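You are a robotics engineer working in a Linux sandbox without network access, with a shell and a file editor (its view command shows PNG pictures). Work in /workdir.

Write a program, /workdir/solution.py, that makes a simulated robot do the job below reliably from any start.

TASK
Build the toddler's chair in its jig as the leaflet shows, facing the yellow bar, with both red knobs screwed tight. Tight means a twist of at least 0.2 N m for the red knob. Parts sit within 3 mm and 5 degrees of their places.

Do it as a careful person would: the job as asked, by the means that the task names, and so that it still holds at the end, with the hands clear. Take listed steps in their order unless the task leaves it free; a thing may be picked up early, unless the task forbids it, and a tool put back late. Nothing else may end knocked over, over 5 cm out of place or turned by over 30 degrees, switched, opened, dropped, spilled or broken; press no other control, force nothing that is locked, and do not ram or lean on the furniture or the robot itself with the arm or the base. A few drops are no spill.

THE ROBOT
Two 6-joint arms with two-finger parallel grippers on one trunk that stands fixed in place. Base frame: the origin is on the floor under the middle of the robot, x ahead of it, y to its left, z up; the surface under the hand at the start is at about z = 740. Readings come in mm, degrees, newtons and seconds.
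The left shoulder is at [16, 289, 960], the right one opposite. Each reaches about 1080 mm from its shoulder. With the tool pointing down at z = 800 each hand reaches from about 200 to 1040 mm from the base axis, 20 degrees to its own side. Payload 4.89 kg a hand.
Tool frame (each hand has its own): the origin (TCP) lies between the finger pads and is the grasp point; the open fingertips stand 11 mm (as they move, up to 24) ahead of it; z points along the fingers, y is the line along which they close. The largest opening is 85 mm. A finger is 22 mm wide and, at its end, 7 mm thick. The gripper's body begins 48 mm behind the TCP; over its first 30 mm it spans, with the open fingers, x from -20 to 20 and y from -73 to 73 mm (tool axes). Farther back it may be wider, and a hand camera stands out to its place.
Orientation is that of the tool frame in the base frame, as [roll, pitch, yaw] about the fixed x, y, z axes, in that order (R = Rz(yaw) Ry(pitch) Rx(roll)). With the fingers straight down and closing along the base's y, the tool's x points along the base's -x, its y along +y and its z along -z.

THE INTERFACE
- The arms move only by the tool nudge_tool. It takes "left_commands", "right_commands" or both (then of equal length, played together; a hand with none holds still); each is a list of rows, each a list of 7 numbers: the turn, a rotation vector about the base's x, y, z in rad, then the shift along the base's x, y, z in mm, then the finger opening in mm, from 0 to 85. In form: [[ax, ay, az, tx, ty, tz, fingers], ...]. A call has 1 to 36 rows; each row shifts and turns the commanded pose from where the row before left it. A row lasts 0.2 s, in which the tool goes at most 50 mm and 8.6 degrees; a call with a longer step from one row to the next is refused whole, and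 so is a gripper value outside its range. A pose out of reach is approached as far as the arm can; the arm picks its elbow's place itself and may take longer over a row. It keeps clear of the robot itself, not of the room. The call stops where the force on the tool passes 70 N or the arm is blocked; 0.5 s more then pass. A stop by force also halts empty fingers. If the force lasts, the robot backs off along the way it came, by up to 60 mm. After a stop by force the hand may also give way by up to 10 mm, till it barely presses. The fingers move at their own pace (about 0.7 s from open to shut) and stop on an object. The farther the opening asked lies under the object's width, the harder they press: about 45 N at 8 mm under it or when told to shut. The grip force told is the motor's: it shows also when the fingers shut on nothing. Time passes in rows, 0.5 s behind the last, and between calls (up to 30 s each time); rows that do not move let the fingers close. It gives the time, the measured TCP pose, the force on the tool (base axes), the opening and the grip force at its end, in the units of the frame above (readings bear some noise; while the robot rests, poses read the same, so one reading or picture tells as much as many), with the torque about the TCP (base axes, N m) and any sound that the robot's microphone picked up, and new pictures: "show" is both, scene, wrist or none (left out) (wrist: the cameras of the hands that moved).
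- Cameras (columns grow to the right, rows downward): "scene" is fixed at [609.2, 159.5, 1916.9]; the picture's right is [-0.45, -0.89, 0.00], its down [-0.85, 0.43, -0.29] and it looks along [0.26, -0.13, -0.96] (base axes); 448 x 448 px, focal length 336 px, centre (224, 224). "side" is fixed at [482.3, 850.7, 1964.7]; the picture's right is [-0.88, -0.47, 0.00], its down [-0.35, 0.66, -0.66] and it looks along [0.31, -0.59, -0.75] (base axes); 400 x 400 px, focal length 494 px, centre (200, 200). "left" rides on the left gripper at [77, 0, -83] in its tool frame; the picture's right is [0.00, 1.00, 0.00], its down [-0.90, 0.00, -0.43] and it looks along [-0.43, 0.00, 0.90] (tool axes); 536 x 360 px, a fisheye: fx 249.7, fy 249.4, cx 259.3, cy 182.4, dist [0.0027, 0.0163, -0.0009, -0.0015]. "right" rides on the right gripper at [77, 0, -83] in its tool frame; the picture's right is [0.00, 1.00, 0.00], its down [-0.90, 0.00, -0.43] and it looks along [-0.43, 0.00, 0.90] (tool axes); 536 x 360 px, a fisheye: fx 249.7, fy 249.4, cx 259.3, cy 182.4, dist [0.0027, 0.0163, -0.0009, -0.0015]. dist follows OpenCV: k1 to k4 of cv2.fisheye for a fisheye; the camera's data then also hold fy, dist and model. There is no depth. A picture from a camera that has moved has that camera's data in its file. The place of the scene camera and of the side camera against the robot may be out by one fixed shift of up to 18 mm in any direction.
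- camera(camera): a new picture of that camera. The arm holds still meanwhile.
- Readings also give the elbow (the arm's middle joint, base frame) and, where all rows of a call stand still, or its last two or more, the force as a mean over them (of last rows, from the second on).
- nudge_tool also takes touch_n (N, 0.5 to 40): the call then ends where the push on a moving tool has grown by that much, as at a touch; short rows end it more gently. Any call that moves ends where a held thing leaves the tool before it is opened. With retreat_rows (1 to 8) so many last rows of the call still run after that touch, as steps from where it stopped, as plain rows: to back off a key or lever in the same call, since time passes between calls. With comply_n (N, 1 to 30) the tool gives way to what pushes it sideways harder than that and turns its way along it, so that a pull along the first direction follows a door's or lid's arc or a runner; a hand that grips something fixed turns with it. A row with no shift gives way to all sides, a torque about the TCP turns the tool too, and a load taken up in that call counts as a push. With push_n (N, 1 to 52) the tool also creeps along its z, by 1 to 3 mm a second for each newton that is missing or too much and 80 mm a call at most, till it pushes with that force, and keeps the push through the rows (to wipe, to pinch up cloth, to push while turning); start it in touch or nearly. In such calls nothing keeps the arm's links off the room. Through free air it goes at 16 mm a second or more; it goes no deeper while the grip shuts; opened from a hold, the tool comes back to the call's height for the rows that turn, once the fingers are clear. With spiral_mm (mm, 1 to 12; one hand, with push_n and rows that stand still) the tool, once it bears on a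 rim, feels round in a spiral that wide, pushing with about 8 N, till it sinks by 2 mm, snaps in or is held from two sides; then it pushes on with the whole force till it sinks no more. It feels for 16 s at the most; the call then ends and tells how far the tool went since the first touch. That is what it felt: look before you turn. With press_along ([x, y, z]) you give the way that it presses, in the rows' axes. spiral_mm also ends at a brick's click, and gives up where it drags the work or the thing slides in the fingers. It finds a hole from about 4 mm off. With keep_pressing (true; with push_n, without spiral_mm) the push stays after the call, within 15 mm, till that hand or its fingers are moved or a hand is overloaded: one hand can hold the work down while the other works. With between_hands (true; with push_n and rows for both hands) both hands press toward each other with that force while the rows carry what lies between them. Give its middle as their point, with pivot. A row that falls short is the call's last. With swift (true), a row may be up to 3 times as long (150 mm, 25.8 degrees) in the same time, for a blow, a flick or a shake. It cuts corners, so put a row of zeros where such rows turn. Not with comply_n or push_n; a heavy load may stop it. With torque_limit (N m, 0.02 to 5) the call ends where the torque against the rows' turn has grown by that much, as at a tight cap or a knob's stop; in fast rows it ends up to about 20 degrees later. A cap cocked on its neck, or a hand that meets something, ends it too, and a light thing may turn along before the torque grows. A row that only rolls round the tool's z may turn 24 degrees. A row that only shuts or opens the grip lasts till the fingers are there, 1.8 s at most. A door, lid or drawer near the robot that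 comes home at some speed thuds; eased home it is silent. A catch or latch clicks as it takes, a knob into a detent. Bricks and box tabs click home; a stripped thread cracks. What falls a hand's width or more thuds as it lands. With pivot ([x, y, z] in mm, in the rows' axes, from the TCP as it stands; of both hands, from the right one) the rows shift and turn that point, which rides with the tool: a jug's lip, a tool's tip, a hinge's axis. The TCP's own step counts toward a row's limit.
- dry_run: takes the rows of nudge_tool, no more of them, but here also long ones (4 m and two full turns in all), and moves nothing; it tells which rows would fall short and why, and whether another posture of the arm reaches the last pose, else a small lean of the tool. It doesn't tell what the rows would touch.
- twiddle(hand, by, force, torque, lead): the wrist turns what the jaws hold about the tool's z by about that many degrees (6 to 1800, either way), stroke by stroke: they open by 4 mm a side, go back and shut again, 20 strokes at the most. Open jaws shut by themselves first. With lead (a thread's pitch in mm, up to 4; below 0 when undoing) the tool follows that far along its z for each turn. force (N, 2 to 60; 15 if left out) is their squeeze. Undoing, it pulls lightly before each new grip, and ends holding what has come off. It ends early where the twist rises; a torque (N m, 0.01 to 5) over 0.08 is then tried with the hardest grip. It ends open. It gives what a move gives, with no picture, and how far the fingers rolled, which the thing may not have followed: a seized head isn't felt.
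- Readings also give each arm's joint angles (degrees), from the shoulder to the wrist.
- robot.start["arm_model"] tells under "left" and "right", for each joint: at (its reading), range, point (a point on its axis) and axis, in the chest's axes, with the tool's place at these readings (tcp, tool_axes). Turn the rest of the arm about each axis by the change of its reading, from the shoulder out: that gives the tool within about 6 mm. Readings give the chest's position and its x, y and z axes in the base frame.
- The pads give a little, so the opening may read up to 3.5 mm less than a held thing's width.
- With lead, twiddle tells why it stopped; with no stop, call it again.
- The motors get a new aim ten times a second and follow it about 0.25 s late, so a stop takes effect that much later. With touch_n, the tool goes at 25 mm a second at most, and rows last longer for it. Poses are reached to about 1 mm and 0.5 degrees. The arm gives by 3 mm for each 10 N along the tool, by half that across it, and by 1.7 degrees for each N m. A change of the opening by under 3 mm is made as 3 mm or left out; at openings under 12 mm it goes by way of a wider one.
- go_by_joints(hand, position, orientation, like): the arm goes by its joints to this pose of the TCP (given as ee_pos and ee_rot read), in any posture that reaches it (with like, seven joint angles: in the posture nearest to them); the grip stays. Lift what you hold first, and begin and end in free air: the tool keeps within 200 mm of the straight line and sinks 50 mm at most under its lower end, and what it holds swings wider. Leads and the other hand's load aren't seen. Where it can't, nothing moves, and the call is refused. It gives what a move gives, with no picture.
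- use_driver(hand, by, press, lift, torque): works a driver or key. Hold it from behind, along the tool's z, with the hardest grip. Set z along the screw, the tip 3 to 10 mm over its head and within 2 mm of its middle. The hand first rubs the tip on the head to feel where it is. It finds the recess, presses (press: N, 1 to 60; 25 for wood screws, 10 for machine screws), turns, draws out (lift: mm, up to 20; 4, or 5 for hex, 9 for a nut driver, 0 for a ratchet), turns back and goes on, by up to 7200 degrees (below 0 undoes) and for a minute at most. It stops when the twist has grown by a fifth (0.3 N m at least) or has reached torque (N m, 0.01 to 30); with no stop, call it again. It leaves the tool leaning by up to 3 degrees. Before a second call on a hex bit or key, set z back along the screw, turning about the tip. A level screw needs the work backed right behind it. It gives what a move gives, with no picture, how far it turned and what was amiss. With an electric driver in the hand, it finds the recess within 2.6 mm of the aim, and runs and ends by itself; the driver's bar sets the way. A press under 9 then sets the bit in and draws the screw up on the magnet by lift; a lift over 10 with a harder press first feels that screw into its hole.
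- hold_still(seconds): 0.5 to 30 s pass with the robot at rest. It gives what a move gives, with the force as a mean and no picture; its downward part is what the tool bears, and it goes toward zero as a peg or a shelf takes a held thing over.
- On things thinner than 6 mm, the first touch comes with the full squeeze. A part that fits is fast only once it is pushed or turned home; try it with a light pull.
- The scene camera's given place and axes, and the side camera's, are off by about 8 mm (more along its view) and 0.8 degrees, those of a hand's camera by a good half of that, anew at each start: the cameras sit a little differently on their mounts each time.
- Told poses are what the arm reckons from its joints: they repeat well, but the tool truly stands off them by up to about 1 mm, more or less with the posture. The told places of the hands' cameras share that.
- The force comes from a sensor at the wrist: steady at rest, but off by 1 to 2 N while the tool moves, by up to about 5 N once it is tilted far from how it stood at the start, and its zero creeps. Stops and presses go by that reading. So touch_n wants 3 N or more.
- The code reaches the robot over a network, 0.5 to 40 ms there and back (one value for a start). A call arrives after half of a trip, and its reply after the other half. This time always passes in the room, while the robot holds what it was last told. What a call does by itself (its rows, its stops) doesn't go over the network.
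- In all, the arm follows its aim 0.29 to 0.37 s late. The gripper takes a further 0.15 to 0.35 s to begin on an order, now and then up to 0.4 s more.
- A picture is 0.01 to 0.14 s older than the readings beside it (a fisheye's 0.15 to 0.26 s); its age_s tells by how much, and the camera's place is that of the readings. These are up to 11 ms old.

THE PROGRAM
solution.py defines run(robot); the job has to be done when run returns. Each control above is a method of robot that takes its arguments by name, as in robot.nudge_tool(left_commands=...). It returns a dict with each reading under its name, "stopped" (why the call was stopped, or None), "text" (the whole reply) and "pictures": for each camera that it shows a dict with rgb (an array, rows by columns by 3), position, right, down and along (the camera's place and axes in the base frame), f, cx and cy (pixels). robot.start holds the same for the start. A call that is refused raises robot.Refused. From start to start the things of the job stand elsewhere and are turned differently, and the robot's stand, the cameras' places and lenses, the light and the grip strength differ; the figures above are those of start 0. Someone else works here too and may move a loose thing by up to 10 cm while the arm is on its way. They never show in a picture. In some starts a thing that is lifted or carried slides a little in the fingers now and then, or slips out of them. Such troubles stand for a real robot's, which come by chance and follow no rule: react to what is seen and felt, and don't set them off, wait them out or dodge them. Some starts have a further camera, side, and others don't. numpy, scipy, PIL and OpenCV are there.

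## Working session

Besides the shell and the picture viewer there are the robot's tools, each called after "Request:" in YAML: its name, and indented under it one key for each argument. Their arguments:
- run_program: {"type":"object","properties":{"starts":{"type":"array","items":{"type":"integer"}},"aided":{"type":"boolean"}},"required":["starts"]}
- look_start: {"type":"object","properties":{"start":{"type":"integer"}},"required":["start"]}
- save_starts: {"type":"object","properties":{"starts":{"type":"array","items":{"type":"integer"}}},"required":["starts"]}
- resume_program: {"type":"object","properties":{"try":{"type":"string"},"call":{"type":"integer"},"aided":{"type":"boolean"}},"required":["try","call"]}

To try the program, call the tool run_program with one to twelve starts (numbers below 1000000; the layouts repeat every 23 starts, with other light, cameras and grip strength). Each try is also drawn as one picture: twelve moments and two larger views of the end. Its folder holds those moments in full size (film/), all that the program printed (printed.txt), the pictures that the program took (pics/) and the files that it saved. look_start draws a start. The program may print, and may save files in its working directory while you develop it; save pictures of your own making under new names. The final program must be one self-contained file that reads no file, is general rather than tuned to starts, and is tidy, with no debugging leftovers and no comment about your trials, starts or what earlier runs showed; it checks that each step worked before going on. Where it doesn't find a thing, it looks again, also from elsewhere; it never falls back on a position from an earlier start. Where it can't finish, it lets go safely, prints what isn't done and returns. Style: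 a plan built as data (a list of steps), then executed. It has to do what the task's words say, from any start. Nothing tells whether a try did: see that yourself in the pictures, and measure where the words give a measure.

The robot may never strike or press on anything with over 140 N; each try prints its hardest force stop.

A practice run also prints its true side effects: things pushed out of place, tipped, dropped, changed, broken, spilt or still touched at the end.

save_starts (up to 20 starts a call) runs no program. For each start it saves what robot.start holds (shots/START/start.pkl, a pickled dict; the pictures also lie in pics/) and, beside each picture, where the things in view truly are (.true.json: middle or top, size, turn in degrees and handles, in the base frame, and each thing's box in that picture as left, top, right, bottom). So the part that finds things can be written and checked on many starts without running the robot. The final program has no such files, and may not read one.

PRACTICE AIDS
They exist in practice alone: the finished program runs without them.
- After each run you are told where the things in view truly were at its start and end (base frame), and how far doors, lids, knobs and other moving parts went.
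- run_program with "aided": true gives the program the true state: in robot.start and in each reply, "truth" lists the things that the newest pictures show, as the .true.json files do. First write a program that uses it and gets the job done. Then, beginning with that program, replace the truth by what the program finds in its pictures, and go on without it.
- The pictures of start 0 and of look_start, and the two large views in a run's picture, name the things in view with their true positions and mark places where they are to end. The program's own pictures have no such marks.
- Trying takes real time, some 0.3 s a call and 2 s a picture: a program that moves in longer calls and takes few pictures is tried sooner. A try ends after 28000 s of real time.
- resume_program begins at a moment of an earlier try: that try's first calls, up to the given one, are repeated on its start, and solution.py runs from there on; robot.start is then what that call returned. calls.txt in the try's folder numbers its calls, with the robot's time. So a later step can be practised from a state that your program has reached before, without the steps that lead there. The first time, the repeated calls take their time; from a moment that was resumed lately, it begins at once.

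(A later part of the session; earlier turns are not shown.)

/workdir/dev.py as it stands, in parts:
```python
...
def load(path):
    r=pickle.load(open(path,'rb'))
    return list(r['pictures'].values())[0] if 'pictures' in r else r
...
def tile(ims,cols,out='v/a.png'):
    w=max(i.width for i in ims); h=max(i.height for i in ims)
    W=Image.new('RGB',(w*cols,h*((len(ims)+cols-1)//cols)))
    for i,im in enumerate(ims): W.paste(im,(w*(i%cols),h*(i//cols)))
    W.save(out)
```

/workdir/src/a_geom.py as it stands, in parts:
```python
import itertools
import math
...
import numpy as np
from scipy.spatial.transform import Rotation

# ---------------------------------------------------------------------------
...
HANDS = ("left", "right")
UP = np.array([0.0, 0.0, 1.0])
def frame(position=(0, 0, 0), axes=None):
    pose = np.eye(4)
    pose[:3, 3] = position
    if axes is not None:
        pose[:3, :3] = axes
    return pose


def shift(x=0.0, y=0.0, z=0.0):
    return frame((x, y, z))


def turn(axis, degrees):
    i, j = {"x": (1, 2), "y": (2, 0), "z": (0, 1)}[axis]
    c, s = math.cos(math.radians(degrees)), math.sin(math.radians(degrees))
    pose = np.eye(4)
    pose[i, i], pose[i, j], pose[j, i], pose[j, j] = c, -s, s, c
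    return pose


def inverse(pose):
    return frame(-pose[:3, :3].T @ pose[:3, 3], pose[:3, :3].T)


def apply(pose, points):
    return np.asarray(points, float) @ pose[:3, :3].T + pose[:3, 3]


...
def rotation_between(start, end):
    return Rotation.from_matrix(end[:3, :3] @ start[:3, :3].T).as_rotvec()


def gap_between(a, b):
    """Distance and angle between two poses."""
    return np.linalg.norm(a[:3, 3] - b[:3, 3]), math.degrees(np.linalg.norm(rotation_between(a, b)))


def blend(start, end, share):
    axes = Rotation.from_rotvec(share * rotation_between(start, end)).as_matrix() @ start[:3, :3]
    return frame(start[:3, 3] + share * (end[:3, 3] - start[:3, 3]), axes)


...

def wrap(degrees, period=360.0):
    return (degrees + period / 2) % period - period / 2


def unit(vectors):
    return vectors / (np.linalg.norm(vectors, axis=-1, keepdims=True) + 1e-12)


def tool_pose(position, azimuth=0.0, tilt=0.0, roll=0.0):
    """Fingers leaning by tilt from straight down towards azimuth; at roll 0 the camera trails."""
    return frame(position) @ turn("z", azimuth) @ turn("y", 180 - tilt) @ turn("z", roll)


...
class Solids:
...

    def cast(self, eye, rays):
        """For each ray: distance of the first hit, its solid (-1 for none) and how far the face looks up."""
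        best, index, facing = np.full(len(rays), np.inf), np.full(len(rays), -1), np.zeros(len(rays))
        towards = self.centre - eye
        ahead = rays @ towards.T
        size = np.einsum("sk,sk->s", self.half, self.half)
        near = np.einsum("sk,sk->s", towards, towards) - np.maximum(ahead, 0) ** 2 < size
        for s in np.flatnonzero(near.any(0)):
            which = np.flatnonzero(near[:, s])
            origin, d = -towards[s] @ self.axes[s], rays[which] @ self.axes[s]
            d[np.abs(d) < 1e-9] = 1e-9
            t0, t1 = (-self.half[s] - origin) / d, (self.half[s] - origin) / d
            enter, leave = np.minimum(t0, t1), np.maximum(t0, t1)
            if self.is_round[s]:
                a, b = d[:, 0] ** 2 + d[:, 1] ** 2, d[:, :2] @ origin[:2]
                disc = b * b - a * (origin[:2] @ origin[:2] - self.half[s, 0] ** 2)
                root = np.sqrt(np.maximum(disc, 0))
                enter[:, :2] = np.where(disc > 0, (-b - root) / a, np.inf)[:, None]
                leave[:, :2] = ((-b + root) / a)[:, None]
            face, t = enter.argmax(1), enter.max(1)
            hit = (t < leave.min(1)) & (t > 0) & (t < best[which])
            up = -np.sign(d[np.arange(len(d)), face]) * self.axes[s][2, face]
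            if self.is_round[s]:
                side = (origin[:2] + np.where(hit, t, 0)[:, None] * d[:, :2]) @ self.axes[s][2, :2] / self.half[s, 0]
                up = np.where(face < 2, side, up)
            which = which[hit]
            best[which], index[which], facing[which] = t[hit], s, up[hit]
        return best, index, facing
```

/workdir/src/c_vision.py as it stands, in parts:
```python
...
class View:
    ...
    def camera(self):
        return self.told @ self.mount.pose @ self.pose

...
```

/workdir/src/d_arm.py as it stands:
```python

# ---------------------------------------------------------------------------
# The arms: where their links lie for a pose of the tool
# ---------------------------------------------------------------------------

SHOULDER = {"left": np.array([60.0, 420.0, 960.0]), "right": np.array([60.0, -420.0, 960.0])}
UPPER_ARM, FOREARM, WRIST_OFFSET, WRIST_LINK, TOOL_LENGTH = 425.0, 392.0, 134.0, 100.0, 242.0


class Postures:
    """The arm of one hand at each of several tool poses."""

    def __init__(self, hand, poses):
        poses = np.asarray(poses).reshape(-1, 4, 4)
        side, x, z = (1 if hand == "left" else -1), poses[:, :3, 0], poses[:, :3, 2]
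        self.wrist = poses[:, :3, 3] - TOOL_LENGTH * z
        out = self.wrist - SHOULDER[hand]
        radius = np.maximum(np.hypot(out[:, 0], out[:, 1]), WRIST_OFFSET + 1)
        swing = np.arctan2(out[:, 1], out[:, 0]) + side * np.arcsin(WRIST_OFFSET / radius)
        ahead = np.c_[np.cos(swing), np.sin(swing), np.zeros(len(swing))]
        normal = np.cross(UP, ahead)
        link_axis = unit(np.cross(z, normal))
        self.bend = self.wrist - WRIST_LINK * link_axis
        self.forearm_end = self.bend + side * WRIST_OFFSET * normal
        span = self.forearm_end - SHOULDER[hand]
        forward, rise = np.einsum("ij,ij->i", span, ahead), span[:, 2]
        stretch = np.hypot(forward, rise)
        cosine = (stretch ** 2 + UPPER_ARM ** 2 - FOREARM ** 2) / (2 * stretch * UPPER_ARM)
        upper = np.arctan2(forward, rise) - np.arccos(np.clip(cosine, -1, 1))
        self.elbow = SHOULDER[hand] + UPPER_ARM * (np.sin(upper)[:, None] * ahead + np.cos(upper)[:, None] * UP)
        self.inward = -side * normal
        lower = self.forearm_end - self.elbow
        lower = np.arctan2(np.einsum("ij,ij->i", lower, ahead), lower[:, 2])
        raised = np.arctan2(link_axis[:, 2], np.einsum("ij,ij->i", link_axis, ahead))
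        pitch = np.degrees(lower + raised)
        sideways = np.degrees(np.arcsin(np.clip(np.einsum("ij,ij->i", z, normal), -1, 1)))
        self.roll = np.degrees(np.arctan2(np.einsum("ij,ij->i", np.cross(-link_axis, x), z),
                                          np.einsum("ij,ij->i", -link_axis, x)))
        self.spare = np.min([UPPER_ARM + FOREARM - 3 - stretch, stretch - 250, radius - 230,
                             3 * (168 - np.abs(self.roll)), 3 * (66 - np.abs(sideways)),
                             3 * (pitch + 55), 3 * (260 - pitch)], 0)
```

```bash
cd /workdir && python - <<'EOF'
s=open('src/a_geom.py').read()
head=s[:s.index('# ---------------------------------------------------------------------------\n# Shapes')]
head=head.replace('''from scipy.spatial.transform import Rotation
''','''from scipy.sparse.csgraph import dijkstra
from scipy.spatial.transform import Rotation
''')
head=head.replace('''def blend(start, end, share):
    axes = Rotation.from_rotvec(share * rotation_between(start, end)).as_matrix() @ start[:3, :3]
    return frame(start[:3, 3] + share * (end[:3, 3] - start[:3, 3]), axes)
''','''def line(start, end, step=8.0, swing=3.0):
    """Poses on the straight way from start to end, at most step mm and swing degrees apart."""
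    distance, angle = gap_between(start, end)
    shares = np.linspace(0, 1, 1 + max(1, math.ceil(max(distance / step, angle / swing))))[:, None]
    poses = np.tile(start, (len(shares), 1, 1))
    poses[:, :3, :3] = Rotation.from_rotvec(shares * rotation_between(start, end)).as_matrix() @ start[:3, :3]
    poses[:, :3, 3] += shares * (end[:3, 3] - start[:3, 3])
    return poses


def along(path, step=8.0, swing=3.0):
    return np.concatenate([path[:1]] + [line(a, b, step, swing)[1:] for a, b in zip(path, path[1:])])


def about(point, rotation):
    """The motion that makes a rotation about a point."""
    return frame(point) @ rotation @ frame(-np.asarray(point, float))
''')
head=head.replace('''def wrap(degrees, period=360.0):
    return (degrees + period / 2) % period - period / 2


''','''def other(hand):
    return HANDS[1 - HANDS.index(hand)]


''')
body='''# ---------------------------------------------------------------------------
# Shapes, made of boxes and cylinders
# ---------------------------------------------------------------------------

WOOD, TABLE, GREY, WHITE, YELLOW, RED, METAL, ROBOT, HOLE, UNKNOWN = range(10)


class Solid:
    def __init__(self, pose, half, material, is_round=False, edges=True):
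        self.pose, self.half, self.material = pose, np.array(half, float), material
        self.is_round, self.edges = is_round, edges

    def skin(self):
        """Points that cover the surface."""
        xs, ys, zs = (np.linspace(-h, h, 2 + int(h / 3.6)) for h in self.half)
        if self.is_round:
            a = np.linspace(0, 2 * math.pi, 6 + int(self.half[0] * 0.8), endpoint=False)
            ring = self.half[0] * np.c_[np.cos(a), np.sin(a)]
            cap = [(x, y) for x in xs for y in ys if math.hypot(x, y) < self.half[0]]
        else:
            ring = [(x, y) for x in xs for y in ys if x in xs[[0, -1]] or y in ys[[0, -1]]]
            cap = list(itertools.product(xs[1:-1], ys[1:-1]))
        return apply(self.pose, [(*p, z) for p in ring for z in zs] + [(*p, z) for p in cap for z in zs[[0, -1]]])

    def edge_samples(self, eye, spacing):
        """Points and tangents on the edges, and on the outline of a round side as seen from eye."""
        points, tangents = [], []
        if self.is_round:
            radius, height = self.half[0], self.half[2]
            a = np.linspace(0, 2 * math.pi, max(12, int(9 * radius / spacing)), endpoint=False)
            for z in (-height, height) if self.edges != "sides" else ():
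                points.append(np.c_[radius * np.cos(a), radius * np.sin(a), np.full(len(a), z)])
                tangents.append(np.c_[-np.sin(a), np.cos(a), np.zeros(len(a))])
            x, y, _ = apply(inverse(self.pose), eye)
            for side in (-1, 1) if self.material != HOLE else ():
                a = math.atan2(y, x) + side * math.acos(min(1.0, radius / (math.hypot(x, y) + 1e-9)))
                z = stations(height, spacing)
                points.append(np.c_[np.tile([radius * math.cos(a), radius * math.sin(a)], (len(z), 1)), z])
                tangents.append(np.tile(UP, (len(z), 1)))
        else:
            for axis, signs in itertools.product(range(3), itertools.product((-1, 1), repeat=2)):
                places = stations(self.half[axis], spacing)
                points.append(np.tile(self.half * np.insert(signs, axis, 0), (len(places), 1)))
                points[-1][:, axis] = places
                tangents.append(np.tile(np.eye(3)[axis], (len(places), 1)))
        return apply(self.pose, np.vstack(points)), np.vstack(tangents) @ self.pose[:3, :3].T


def stations(half, spacing):
    """Sample places along an edge, kept off its corners."""
    count = max(1, round((2 * half - 2) / spacing))
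    return ((np.arange(count) + 0.5) / count * 2 - 1) * max(half - 1, 0)


def box(x, y, z, material=WOOD, edges=True):
    """A box from its ranges; a single number is a width about zero."""
    ranges = np.array([(-r / 2, r / 2) if np.isscalar(r) else sorted(r) for r in (x, y, z)], float)
    return Solid(frame(ranges.mean(1)), (ranges[:, 1] - ranges[:, 0]) / 2, material, False, edges)


def rod(diameter, z, at=(0, 0), material=WOOD, edges=True):
    half = (diameter / 2, diameter / 2, abs(z[1] - z[0]) / 2)
    return Solid(shift(at[0], at[1], (z[0] + z[1]) / 2), half, material, True, edges)


class Body:
    """Surface points gathered in bunches, with a ball round each bunch and one round all."""

    def __init__(self, points):
        label = np.unique(np.floor(points / 24), axis=0, return_inverse=True)[1].ravel()
        sizes = np.bincount(label)
        self.points = np.array([np.resize(points[label == k], (sizes.max(), 3)) for k in range(len(sizes))])
        self.centres = (self.points.min(1) + self.points.max(1)) / 2
        self.radii = np.linalg.norm(self.points - self.centres[:, None], axis=2).max(1)
        self.middle = (points.min(0) + points.max(0)) / 2
        self.radius = np.linalg.norm(points - self.middle, axis=1).max()


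class Shape:
    def __init__(self, solids, holes=()):
        self.solids, self.holes = list(solids), list(holes)

    @functools.cached_property
    def skin(self):
        return np.vstack([solid.skin() for solid in self.solids])

    @functools.cached_property
    def body(self):
        return Body(self.skin)

    def edge_samples(self, eye, spacing):
        samples = [solid.edge_samples(eye, spacing) for solid in self.solids + self.holes if solid.edges]
        return tuple(np.vstack(column) for column in zip(*samples))


class Thing:
    """A shape with a pose: in the base frame, or in the tool frame of the hand that holds it."""

    def __init__(self, kind, pose, shape=None, hand=None):
        self.kind, self.pose, self.shape, self.hand = kind, pose, shape or SHAPES[kind], hand


class Solids:
    """The solids of several (thing, pose) pairs as arrays, for rays and distances."""

    def __init__(self, posed, holes=False):
        rows = [(index, pose @ s.pose, s) for index, (thing, pose) in enumerate(posed)
                for s in (thing.shape.holes if holes else thing.shape.solids)]
        poses = np.array([r[1] for r in rows]).reshape(-1, 4, 4)
        self.owner = np.array([r[0] for r in rows], int)
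        self.axes, self.centre = poses[:, :3, :3], poses[:, :3, 3]
        self.half = np.array([r[2].half for r in rows]).reshape(-1, 3)
        self.is_round = np.array([r[2].is_round for r in rows], bool)
        self.material = np.array([r[2].material for r in rows], int)

    def distances(self, points, which=slice(None)):
        """Signed distances, as chosen solids by points; each solid may have points of its own."""
        local = np.abs((points - self.centre[which][:, None]) @ self.axes[which])
        is_round = self.is_round[which]
        local[is_round, :, 0] = np.hypot(local[is_round, :, 0], local[is_round, :, 1])
        local[is_round, :, 1] = -1e3
        over = local - self.half[which][:, None]
        outside = np.maximum(over, 0)
        return np.sqrt(np.einsum("spk,spk->sp", outside, outside)) + np.minimum(over.max(2), 0)

    def clearances(self, body, poses, limit):
        """How far the body stays from all solids at each pose, up to limit."""
        result = np.full(len(poses), float(limit))
        axes, places = poses[:, :3, :3].transpose(0, 2, 1), poses[:, None, :3, 3]
        solid, pose = np.nonzero(self.distances((body.middle @ axes) + places[:, 0]) < body.radius + limit)
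        pair, bunch = np.nonzero(self.distances(body.centres @ axes[pose] + places[pose], solid) < body.radii + limit)
        solid, pose = solid[pair], pose[pair]
        np.minimum.at(result, pose, self.distances(body.points[bunch] @ axes[pose] + places[pose], solid).min(1))
        return result

'''
cast=s[s.index('    def cast(self'):]
open('src/a_geom.py','w').write(head.replace('import itertools','import functools\nimport itertools')+body+cast)
EOF
cat > src/b_parts.py <<'EOF'


# ---------------------------------------------------------------------------
# The kit. Each part has z up and its origin in the middle of its underside.
# The jig's x points from the yellow bar to the chair's back.
# ---------------------------------------------------------------------------

TABLE_Z = 740.0
LEG_SPOTS = [(70, 85), (70, -85), (-70, 85), (-70, -85)]
BACK_X, POST_Y, SPINDLE_Y = 101.0, (96.0, -96.0), (48.0, 0.0, -48.0)
SEAT_X = 10.0
RACK_SOCKETS = ([("leg", shift(-36, y, 8)) for y in (130, 64, -2, -68)]
                + [("post", shift(36, y, 7)) for y in (130, 64)]
                + [("spindle", shift(36, y, 7)) for y in (-7, -69, -131)])


def bore(diameter, z, at=(0, 0)):
    return rod(diameter, z, at, HOLE)


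SHAPES = {
    "table": Shape([box((0, 2000), 4000, (-40, 0), TABLE, False)]),
    "leaflet": Shape([Solid(turn("y", 30) @ shift(1.5, 0, 153), (1.5, 215, 153), WHITE)]),
    "jig": Shape([box(200, 236, (0, 26), GREY), box((-116, -100), 120, (0, 28), YELLOW)],
                 [bore(29, (6, 26), at) for at in LEG_SPOTS]),
    "rack": Shape([box((-60, 59), (-160, 156), (0, 22), WHITE), box((-118, -60), (-160, -108), (0, 22), WHITE)]),
    "stand": Shape([box(174, (44, 58), (0, 22), WHITE), box(174, (-58, -44), (0, 22), WHITE),
                    box(60, 88, (0, 3), METAL, False)]),
    "leg": Shape([rod(28, (0, 50)), rod(22, (50, 133.5)), rod(15, (133.5, 149.5))]),
    "side": Shape([box(180, 36, (0, 8)), box((12.5, 90), 36, (8, 16)), box((-90, -12.5), 36, (8, 16))],
                  [bore(23, (0, 16), (x, 0)) for x in (-70, 70)]),
    "cross": Shape([box(226, 24, (8, 16)), box(133, 24, (0, 8)), box((103.5, 113), 24, (0, 8)),
                    box((-113, -103.5), 24, (0, 8))]),
    "seat": Shape([box(220, 232, (0, 16))],
                  [bore(15.5, (0, 16), (x - SEAT_X, y)) for x, y in LEG_SPOTS]
                  + [bore(10.4, (0, 16), (BACK_X - SEAT_X, y)) for y in SPINDLE_Y]
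                  + [Solid(shift(BACK_X - SEAT_X, y, 8), (7.4, 7.4, 8), HOLE) for y in POST_Y]),
    "post": Shape([box(14, 14, (0, 15)), box(22, 22, (15, 165)), rod(13, (165, 197)),
                   rod(5.5, (197, 211), material=METAL)]),
    "spindle": Shape([rod(10, (1, 15)), rod(15.4, (15, 40)), rod(17, (40, 65), edges="sides"),
                      rod(17.8, (65, 115), edges="sides"), rod(17, (115, 140), edges="sides"),
                      rod(15.4, (140, 165)), rod(10, (165, 179))]),
    "rail": Shape([box(232, 24, (0, 34))], [bore(14, (0, 34), (x, 0)) for x in POST_Y]),
    "knob": Shape([rod(27, (3, 18), material=RED, edges="sides"), rod(21, (0, 3), material=RED),
                   rod(21, (18, 22), material=RED, edges=False), rod(15, (22, 25), material=RED)]),
}
KIT = {"leg": 4, "side": 2, "cross": 1, "seat": 1, "spindle": 3, "post": 2, "rail": 1, "knob": 2}
WIDTH = {"leg": 22.0, "side": 36.0, "cross": 24.0, "seat": 16.0, "spindle": 17.6, "post": 22.0, "rail": 24.0, "knob": 27.0}
SYMMETRY = {"leg": 24, "side": 2, "cross": 2, "seat": 1, "spindle": 24, "post": 4, "rail": 2, "knob": 24}


def pad_tip(opening):
    """How far the fingertips stand ahead of the TCP."""
    return math.sqrt(57.15 ** 2 - (opening / 2 - 5.3) ** 2) - 32.6


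def link(start, end, width, side):
    """A gripper link between two (y, z) points of the tool frame."""
    (y0, z0), (y1, z1) = start, end
    slope = math.degrees(math.atan2(z1 - z0, side * (y1 - y0)))
    pose = shift(0, side * (y0 + y1) / 2, (z0 + z1) / 2) @ turn("x", slope)
    return Solid(pose, (width / 2, math.hypot(y1 - y0, z1 - z0) / 2 + 4, 6.5), ROBOT)


@functools.lru_cache(maxsize=None)
def gripper_shape(opening):
    """The gripper with its camera, in the tool frame."""
    y, tip = opening / 2, pad_tip(opening)
    heel, openings = tip - 37.5, (0, 25, 40, 85)
    knuckle = np.interp(opening, openings, (56, 61, 62.5, 63)), -np.interp(opening, openings, (67, 74, 78, 90))
    solids = [box(36, 44, (-70, -48), ROBOT), box(40, 86, (-105, -64), ROBOT), rod(76, (-200, -104), material=ROBOT),
              box((-57, -30), 34, (-125, -83), ROBOT),
              Solid(shift(82, 0, -100) @ turn("y", -25), (14, 17, 13), ROBOT),
              Solid(shift(53, 0, -118) @ turn("y", -25), (18, 12, 5), ROBOT)]
    for side in (-1, 1):
        solids += [box(22, (side * y, side * (y + 7)), (heel, tip), ROBOT),
                   box(20, (side * (y + 7), side * (y + 13)), (heel, tip - 6), ROBOT),
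                   link((y + 7, heel - 4), (y + 27, heel - 12), 29, side),
                   link((y + 27, heel - 12), knuckle, 29, side), link((y + 7, heel - 7), (13, -85), 40, side)]
    return Shape(solids)
EOF
python - <<'EOF'
s=open('/workdir/src/d_arm.py').read()
s=s[:s.index('class Postures')]+'''class Postures:
    """The arm of one hand at each of several tool poses; spare is positive where the pose is within reach."""

    def __init__(self, hand, poses):
        poses = np.asarray(poses).reshape(-1, 4, 4)
        side, shoulder = (1 if hand == "left" else -1), SHOULDER[hand]
        x, z = poses[:, :3, 0], poses[:, :3, 2]
        wrist = poses[:, :3, 3] - TOOL_LENGTH * z
        out = wrist - shoulder
        radius = np.maximum(np.hypot(out[:, 0], out[:, 1]), WRIST_OFFSET + 1)
        swing = np.arctan2(out[:, 1], out[:, 0]) + side * np.arcsin(WRIST_OFFSET / radius)
        ahead = np.c_[np.cos(swing), np.sin(swing), np.zeros(len(swing))]
        normal = np.cross(UP, ahead)
        hinge = unit(np.cross(z, normal))
        bend = wrist - WRIST_LINK * hinge
        forearm_end = bend + side * WRIST_OFFSET * normal
        forward, rise = dot(forearm_end - shoulder, ahead), forearm_end[:, 2] - shoulder[2]
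        stretch = np.hypot(forward, rise)
        cosine = (stretch ** 2 + UPPER_ARM ** 2 - FOREARM ** 2) / (2 * stretch * UPPER_ARM)
        upper = np.arctan2(forward, rise) - np.arccos(np.clip(cosine, -1, 1))
        elbow = shoulder + UPPER_ARM * (np.sin(upper)[:, None] * ahead + np.cos(upper)[:, None] * UP)
        pitch = np.degrees(np.arctan2(dot(forearm_end - elbow, ahead), (forearm_end - elbow)[:, 2])
                           + np.arctan2(hinge[:, 2], dot(hinge, ahead)))
        sideways = np.degrees(np.arcsin(np.clip(dot(z, normal), -1, 1)))
        roll = np.degrees(np.arccos(np.clip(dot(-hinge, x), -1, 1)))
        self.spare = np.min([UPPER_ARM + FOREARM - 4 - stretch, stretch - 280, radius - 260, 3 * (168 - roll),
                             3 * (64 - np.abs(sideways)), 3 * (pitch + 55), 3 * (250 - pitch)], 0)
        inward = -side * normal
        self.links = [(shoulder + 138 * inward, elbow + 138 * inward, 62), (elbow, elbow + 138 * inward, 62),
                      (elbow, forearm_end, 44), (forearm_end - 15 * inward, bend, 52),
                      (bend - 15 * hinge, wrist, 45), (wrist - 20 * z, wrist + 60 * z, 42)]

    def clearances(self, solids, limit):
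        """How far the links from the elbow on stay from the solids at each pose, up to limit."""
        result = np.full(len(self.spare), float(limit))
        for start, end, radius in self.links[1:]:
            length = np.linalg.norm(end[0] - start[0])
            near = (solids.distances((start + end) / 2) < length / 2 + radius + limit).any(1)
            if near.any():
                balls = start + np.linspace(0, 1, 2 + int(length / 25))[:, None, None] * (end - start)
                gaps = solids.distances(balls.reshape(-1, 3), near).min(0).reshape(balls.shape[:2])
                result = np.minimum(result, gaps.min(0) - radius)
        return result

    def shape(self):
        """The links at the first pose."""
        solids = []
        for start, end, radius in self.links:
            z = unit(end[0] - start[0])
            x = unit(np.cross(z, (0.3, 0.5, 0.8)))
            pose = frame((start[0] + end[0]) / 2, np.c_[x, np.cross(z, x), z])
            solids.append(Solid(pose, (radius, radius, np.linalg.norm(end[0] - start[0]) / 2 + 0.7 * radius), ROBOT, True))
        return Shape(solids)
'''
open('/workdir/src/d_arm.py','w').write(s)
s=open('/workdir/src/a_geom.py').read()
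s=s.replace('''def tool_pose(''','''def dot(a, b):
    return np.einsum("...k,...k->...", a, b)


def tool_pose(''')
open('/workdir/src/a_geom.py','w').write(s)
EOF
cat > build.py <<'EOF'
import glob,sys
parts=[open(f).read() for f in sorted(glob.glob('/workdir/src/[a-y]_*.py'))]
parts+=[open(f).read() for f in sys.argv[1:]]
open('/workdir/solution.py','w').write(''.join(parts))
EOF
cat > /tmp/sv.py <<'EOF'


def run(robot):
    import pickle
    last=robot.start; n=0
    def tool(h): return frame(last[h+'_ee_pos'],Rotation.from_euler('xyz',last[h+'_ee_rot'],degrees=True).as_matrix())
    def go(h,P):
        nonlocal last
        L=line(tool(h),P,45,8)
        rows=[[*rotation_between(a,b),*(b[:3,3]-a[:3,3]),85.] for a,b in zip(L,L[1:])]+[[0]*6+[85.]]*2
        last=robot.nudge_tool(**{h+'_commands':[[float(x) for x in r] for r in rows]})
    def M(h,p,az,t):
        s=1 if h=='left' else -1
        return tool_pose((p[0],s*p[1],p[2]),s*az,t)
    out=[]
    for h in HANDS: go(h,M(h,(560,480,1120),0,10))
    for h in HANDS:
        for p,az,t in (((700,400,1120),0,5),((900,380,1070),-65,25),((900,130,1080),-40,5),((700,40,1060),-15,25),((780,20,1070),35,20)):
            go(h,M(h,p,az,t))
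            r=robot.camera(camera=h); r['state']={k:v for k,v in last.items() if k not in('pictures','truth')}; out.append(r)
        go(h,M(h,(560,480,1120),0,10))
    out[0]['all']=robot.camera(camera='scene').get('truth')
    pickle.dump(out,open('survey.pkl','wb'))
EOF
python build.py /tmp/sv.py; python - <<'EOF'
import os; os.chdir('/workdir')
exec(open('solution.py').read())
for p,az,t in (((700,400,1120),0,5),((900,380,1070),-65,25),((900,130,1080),-40,5),((700,40,1060),-15,25),((780,20,1070),35,20),((560,480,1120),0,10)):
    print(Postures('left',tool_pose(p,az,t)).spare)
print(gripper_shape(40).body.points.shape, SHAPES['seat'].body.points.shape)
EOF
```

```text
[173.45574903]
[54.54893483]
[-24.19193877]
[184.16461675]
[60.69854965]
[179.69310029]
(144, 81, 3) (100, 32, 3)
```

```bash
cd /workdir && sed -i 's/((900,130,1080),-40,5)/((870,150,1080),-40,10)/' /tmp/sv.py && python build.py /tmp/sv.py
```

```text
(no output)
```

Request:
run_program:
  starts: [0,2,22,14,10,12]
  aided: true

```text
start 0: the program ran to its end; ended at 35 s after 25 calls; force stops 0; side effects: none; picture: runs/017_start0/film.png
truly, at the start (base frame, mm): turned chair leg middle [844.0, -168.0, 823.0], turned -90.0 degrees; turned chair leg middle [844.0, -234.0, 823.0], turned -90.0 degrees; turned chair leg middle [844.0, -300.0, 823.0], turned -90.0 degrees; turned chair leg middle [844.0, -366.0, 823.0], turned -90.0 degrees; bored side stretcher middle [659.0, -227.0, 748.0], turned -60.0 degrees; bored side stretcher middle [662.0, -388.0, 748.0], turned -20.0 degrees; notched cross stretcher middle [1027.0, 189.0, 748.0], turned -75.0 degrees; bored chair seat middle [790.0, 290.0, 770.0], turned -90.0 degrees; square back post middle [916.0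, -168.0, 852.0], turned -90.0 degrees; square back post middle [916.0, -234.0, 852.0], turned -90.0 degrees; round back spindle middle [916.0, -305.0, 837.0], turned -90.0 degrees; round back spindle middle [916.0, -367.0, 837.0], turned -90.0 degrees; round back spindle middle [916.0, -429.0, 837.0], turned -90.0 degrees; thick top rail middle [944.0, 200.0, 757.0], turned -83.0 degrees; red knob middle [828.0, -443.0, 774.0], turned -89.0 degrees; red knob middle [784.0, -432.0, 774.0], turned -90.0 degrees
truly, at the end (base frame, mm): turned chair leg middle [844.0, -168.0, 823.0], turned -90.0 degrees; turned chair leg middle [844.0, -234.0, 823.0], turned -90.0 degrees; turned chair leg middle [844.0, -300.0, 823.0], turned -90.0 degrees; turned chair leg middle [844.0, -366.0, 823.0], turned -90.0 degrees; bored side stretcher middle [659.0, -227.0, 748.0], turned -60.0 degrees; bored side stretcher middle [662.0, -388.0, 748.0], turned -20.0 degrees; notched cross stretcher middle [1027.0, 189.0, 748.0], turned -75.0 degrees; bored chair seat middle [790.0, 290.0, 770.0], turned -90.0 degrees; square back post middle [916.0, -168.0, 852.0], turned -90.0 degrees; square back post middle [916.0, -234.0, 852.0], turned -90.0 degrees; round back spindle middle [916.0, -305.0, 837.0], turned -90.0 degrees; round back spindle middle [916.0, -367.0, 837.0], turned -90.0 degrees; round back spindle middle [916.0, -429.0, 837.0], turned -90.0 degrees; thick top rail middle [944.0, 200.0, 757.0], turned -83.0 degrees; red knob middle [828.0, -443.0, 774.0], turned -89.0 degrees; red knob middle [784.0, -432.0, 774.0], turned -90.0 degrees

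start 2: the program ran to its end; ended at 35 s after 25 calls; force stops 0; side effects: none; picture: runs/017_start2/film.png
truly, at the start (base frame, mm): turned chair leg middle [844.0, -68.0, 823.0], turned -90.0 degrees; turned chair leg middle [844.0, -134.0, 823.0], turned -90.0 degrees; turned chair leg middle [844.0, -200.0, 823.0], turned -90.0 degrees; turned chair leg middle [844.0, -266.0, 823.0], turned -90.0 degrees; bored side stretcher middle [655.0, -133.0, 748.0], turned 88.0 degrees; bored side stretcher middle [724.0, -185.0, 748.0], turned -92.0 degrees; notched cross stretcher middle [1051.0, 385.0, 748.0], turned -87.0 degrees; bored chair seat middle [790.0, 390.0, 770.0], turned -90.0 degrees; square back post middle [916.0, -68.0, 852.0], turned -90.0 degrees; square back post middle [916.0, -134.0, 852.0], turned -90.0 degrees; round back spindle middle [916.0, -205.0, 837.0], turned -90.0 degrees; round back spindle middle [916.0, -267.0, 837.0], turned -90.0 degrees; round back spindle middle [916.0, -329.0, 837.0], turned -90.0 degrees; thick top rail middle [958.0, 414.0, 757.0], turned -79.0 degrees; red knob middle [860.0, -311.0, 774.0], turned -89.0 degrees; red knob middle [809.0, -333.0, 774.0], turned -94.0 degrees
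truly, at the end (base frame, mm): turned chair leg middle [844.0, -68.0, 823.0], turned -90.0 degrees; turned chair leg middle [844.0, -134.0, 823.0], turned -90.0 degrees; turned chair leg middle [844.0, -200.0, 823.0], turned -90.0 degrees; turned chair leg middle [844.0, -266.0, 823.0], turned -90.0 degrees; bored side stretcher middle [655.0, -133.0, 748.0], turned 88.0 degrees; bored side stretcher middle [724.0, -185.0, 748.0], turned -92.0 degrees; notched cross stretcher middle [1051.0, 385.0, 748.0], turned -87.0 degrees; bored chair seat middle [790.0, 390.0, 770.0], turned -90.0 degrees; square back post middle [916.0, -68.0, 852.0], turned -90.0 degrees; square back post middle [916.0, -134.0, 852.0], turned -90.0 degrees; round back spindle middle [916.0, -205.0, 837.0], turned -90.0 degrees; round back spindle middle [916.0, -267.0, 837.0], turned -90.0 degrees; round back spindle middle [916.0, -329.0, 837.0], turned -90.0 degrees; thick top rail middle [958.0, 414.0, 757.0], turned -79.0 degrees; red knob middle [860.0, -311.0, 774.0], turned -89.0 degrees; red knob middle [809.0, -333.0, 774.0], turned -94.0 degrees

start 22: the program ran to its end; ended at 36 s after 25 calls; force stops 0; side effects: none; picture: runs/017_start22/film.png
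truly, at the start (base frame, mm): turned chair leg middle [844.0, -18.0, 823.0], turned -90.0 degrees; turned chair leg middle [844.0, -84.0, 823.0], turned -90.0 degrees; turned chair leg middle [844.0, -150.0, 823.0], turned -90.0 degrees; turned chair leg middle [844.0, -216.0, 823.0], turned -90.0 degrees; bored side stretcher middle [727.0, -149.0, 748.0], turned 133.0 degrees; bored side stretcher middle [1020.0, 123.0, 748.0], turned -176.0 degrees; notched cross stretcher middle [804.0, 321.0, 748.0], turned 169.0 degrees; bored chair seat middle [790.0, 440.0, 770.0], turned -90.0 degrees; square back post middle [916.0, -18.0, 852.0], turned -90.0 degrees; square back post middle [916.0, -84.0, 852.0], turned -90.0 degrees; round back spindle middle [916.0, -155.0, 837.0], turned -90.0 degrees; round back spindle middle [916.0, -217.0, 837.0], turned -90.0 degrees; round back spindle middle [916.0, -279.0, 837.0], turned -90.0 degrees; thick top rail middle [978.0, 453.0, 757.0], turned -73.0 degrees; red knob middle [876.0, -272.0, 774.0], turned -89.0 degrees; red knob middle [818.0, -285.0, 774.0], turned -86.0 degrees
truly, at the end (base frame, mm): turned chair leg middle [844.0, -18.0, 823.0], turned -90.0 degrees; turned chair leg middle [844.0, -84.0, 823.0], turned -90.0 degrees; turned chair leg middle [844.0, -150.0, 823.0], turned -90.0 degrees; turned chair leg middle [844.0, -216.0, 823.0], turned -90.0 degrees; bored side stretcher middle [727.0, -149.0, 748.0], turned 133.0 degrees; bored side stretcher middle [1020.0, 123.0, 748.0], turned -176.0 degrees; notched cross stretcher middle [804.0, 321.0, 748.0], turned 169.0 degrees; bored chair seat middle [790.0, 440.0, 770.0], turned -90.0 degrees; square back post middle [916.0, -18.0,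 852.0], turned -90.0 degrees; square back post middle [916.0, -84.0, 852.0], turned -90.0 degrees; round back spindle middle [916.0, -155.0, 837.0], turned -90.0 degrees; round back spindle middle [916.0, -217.0, 837.0], turned -90.0 degrees; round back spindle middle [916.0, -279.0, 837.0], turned -90.0 degrees; thick top rail middle [978.0, 453.0, 757.0], turned -73.0 degrees; red knob middle [876.0, -272.0, 774.0], turned -89.0 degrees; red knob middle [818.0, -285.0, 774.0], turned -86.0 degrees

start 14: the program ran to its end; ended at 34 s after 25 calls; force stops 0; side effects: none; picture: runs/017_start14/film.png
truly, at the start (base frame, mm): turned chair leg middle [844.0, -218.0, 823.0], turned -90.0 degrees; turned chair leg middle [844.0, -284.0, 823.0], turned -90.0 degrees; turned chair leg middle [844.0, -350.0, 823.0], turned -90.0 degrees; turned chair leg middle [844.0, -416.0, 823.0], turned -90.0 degrees; bored side stretcher middle [705.0, -453.0, 748.0], turned -155.0 degrees; bored side stretcher middle [1021.0, -192.0, 748.0], turned 92.0 degrees; notched cross stretcher middle [1039.0, -21.0, 748.0], turned -158.0 degrees; bored chair seat middle [790.0, 240.0, 770.0], turned -90.0 degrees; square back post middle [916.0, -218.0, 852.0], turned -90.0 degrees; square back post middle [916.0, -284.0, 852.0], turned -90.0 degrees; round back spindle middle [916.0, -355.0, 837.0], turned -90.0 degrees; round back spindle middle [916.0, -417.0, 837.0], turned -90.0 degrees; round back spindle middle [916.0, -479.0, 837.0], turned -90.0 degrees; thick top rail middle [975.0, 259.0, 757.0], turned -88.0 degrees; red knob middle [874.0, -483.0, 774.0], turned -91.0 degrees; red knob middle [827.0, -479.0, 774.0], turned -77.0 degrees
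truly, at the end (base frame, mm): turned chair leg middle [844.0, -218.0, 823.0], turned -90.0 degrees; turned chair leg middle [844.0, -284.0, 823.0], turned -90.0 degrees; turned chair leg middle [844.0, -350.0, 823.0], turned -90.0 degrees; turned chair leg middle [844.0, -416.0, 823.0], turned -90.0 degrees; bored side stretcher middle [705.0, -453.0, 748.0], turned -155.0 degrees; bored side stretcher middle [1021.0, -192.0, 748.0], turned 92.0 degrees; notched cross stretcher middle [1039.0, -21.0, 748.0], turned -158.0 degrees; bored chair seat middle [790.0, 240.0, 770.0], turned -90.0 degrees; square back post middle [916.0, -218.0, 852.0], turned -90.0 degrees; square back post middle [916.0, -284.0, 852.0], turned -90.0 degrees; round back spindle middle [916.0, -355.0, 837.0], turned -90.0 degrees; round back spindle middle [916.0, -417.0, 837.0], turned -90.0 degrees; round back spindle middle [916.0, -479.0, 837.0], turned -90.0 degrees; thick top rail middle [975.0, 259.0, 757.0], turned -88.0 degrees; red knob middle [874.0, -483.0, 774.0], turned -91.0 degrees; red knob middle [827.0, -479.0, 774.0], turned -77.0 degrees

start 10: the program ran to its end; ended at 34 s after 25 calls; force stops 0; side effects: none; picture: runs/017_start10/film.png
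truly, at the start (base frame, mm): turned chair leg middle [844.0, -168.0, 823.0], turned -90.0 degrees; turned chair leg middle [844.0, -234.0, 823.0], turned -90.0 degrees; turned chair leg middle [844.0, -300.0, 823.0], turned -90.0 degrees; turned chair leg middle [844.0, -366.0, 823.0], turned -90.0 degrees; bored side stretcher middle [646.0, -105.0, 748.0], turned 78.0 degrees; bored side stretcher middle [1031.0, -370.0, 748.0], turned -117.0 degrees; notched cross stretcher middle [1006.0, 237.0, 748.0], turned -90.0 degrees; bored chair seat middle [790.0, 290.0, 770.0], turned -90.0 degrees; square back post middle [916.0, -168.0, 852.0], turned -90.0 degrees; square back post middle [916.0, -234.0, 852.0], turned -90.0 degrees; round back spindle middle [916.0, -305.0, 837.0], turned -90.0 degrees; round back spindle middle [916.0, -367.0, 837.0], turned -90.0 degrees; round back spindle middle [916.0, -429.0, 837.0], turned -90.0 degrees; thick top rail middle [945.0, 340.0, 757.0], turned -97.0 degrees; red knob middle [850.0, -417.0, 774.0], turned -86.0 degrees; red knob middle [802.0, -441.0, 774.0], turned -86.0 degrees
truly, at the end (base frame, mm): turned chair leg middle [844.0, -168.0, 823.0], turned -90.0 degrees; turned chair leg middle [844.0, -234.0, 823.0], turned -90.0 degrees; turned chair leg middle [844.0, -300.0, 823.0], turned -90.0 degrees; turned chair leg middle [844.0, -366.0, 823.0], turned -90.0 degrees; bored side stretcher middle [646.0, -105.0, 748.0], turned 78.0 degrees; bored side stretcher middle [1031.0, -370.0, 748.0], turned -117.0 degrees; notched cross stretcher middle [1006.0, 237.0, 748.0], turned -90.0 degrees; bored chair seat middle [790.0, 290.0, 770.0], turned -90.0 degrees; square back post middle [916.0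, -168.0, 852.0], turned -90.0 degrees; square back post middle [916.0, -234.0, 852.0], turned -90.0 degrees; round back spindle middle [916.0, -305.0, 837.0], turned -90.0 degrees; round back spindle middle [916.0, -367.0, 837.0], turned -90.0 degrees; round back spindle middle [916.0, -429.0, 837.0], turned -90.0 degrees; thick top rail middle [945.0, 340.0, 757.0], turned -97.0 degrees; red knob middle [850.0, -417.0, 774.0], turned -86.0 degrees; red knob middle [802.0, -441.0, 774.0], turned -86.0 degrees

start 12: the program ran to its end; ended at 35 s after 25 calls; force stops 0; side effects: none; picture: runs/017_start12/film.png
truly, at the start (base frame, mm): turned chair leg middle [844.0, -118.0, 823.0], turned -90.0 degrees; turned chair leg middle [844.0, -184.0, 823.0], turned -90.0 degrees; turned chair leg middle [844.0, -250.0, 823.0], turned -90.0 degrees; turned chair leg middle [844.0, -316.0, 823.0], turned -90.0 degrees; bored side stretcher middle [650.0, -195.0, 748.0], turned -79.0 degrees; bored side stretcher middle [1038.0, -142.0, 748.0], turned 179.0 degrees; notched cross stretcher middle [935.0, 439.0, 748.0], turned -88.0 degrees; bored chair seat middle [790.0, 340.0, 770.0], turned -90.0 degrees; square back post middle [916.0, -118.0, 852.0], turned -90.0 degrees; square back post middle [916.0, -184.0, 852.0], turned -90.0 degrees; round back spindle middle [916.0, -255.0, 837.0], turned -90.0 degrees; round back spindle middle [916.0, -317.0, 837.0], turned -90.0 degrees; round back spindle middle [916.0, -379.0, 837.0], turned -90.0 degrees; thick top rail middle [1048.0, 51.0, 757.0], turned -104.0 degrees; red knob middle [854.0, -370.0, 774.0], turned -88.0 degrees; red knob middle [791.0, -396.0, 774.0], turned -83.0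 degrees
truly, at the end (base frame, mm): turned chair leg middle [844.0, -118.0, 823.0], turned -90.0 degrees; turned chair leg middle [844.0, -184.0, 823.0], turned -90.0 degrees; turned chair leg middle [844.0, -250.0, 823.0], turned -90.0 degrees; turned chair leg middle [844.0, -316.0, 823.0], turned -90.0 degrees; bored side stretcher middle [650.0, -195.0, 748.0], turned -79.0 degrees; bored side stretcher middle [1038.0, -142.0, 748.0], turned 179.0 degrees; notched cross stretcher middle [935.0, 439.0, 748.0], turned -88.0 degrees; bored chair seat middle [790.0, 340.0, 770.0], turned -90.0 degrees; square back post middle [916.0, -118.0, 852.0], turned -90.0 degrees; square back post middle [916.0, -184.0, 852.0], turned -90.0 degrees; round back spindle middle [916.0, -255.0, 837.0], turned -90.0 degrees; round back spindle middle [916.0, -317.0, 837.0], turned -90.0 degrees; round back spindle middle [916.0, -379.0, 837.0], turned -90.0 degrees; thick top rail middle [1048.0, 51.0, 757.0], turned -104.0 degrees; red knob middle [854.0, -370.0, 774.0], turned -88.0 degrees; red knob middle [791.0, -396.0, 774.0], turned -83.0 degrees
```

```bash
cd /workdir; ls runs; cat > /tmp/o.py <<'EOF'
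import sys,os,glob,pickle; sys.path.insert(0,'/workdir'); os.chdir('/workdir')
from dev import *
S=pickle.load(open(glob.glob('runs/*_start2/survey.pkl')[0],'rb'))
tile([Image.fromarray(list(r['pictures'].values())[0]['rgb']).rotate(180) for r in S],3)
EOF
python /tmp/o.py
```

```text
003_start22
004_start0
005_start0
006_start0
007_start0
008_start0
009_start0
010_start0
011_start0
012_start0
013_start0
014_start0
015_start0
016_start0
017_start0
017_start10
017_start12
017_start14
017_start2
017_start22
```

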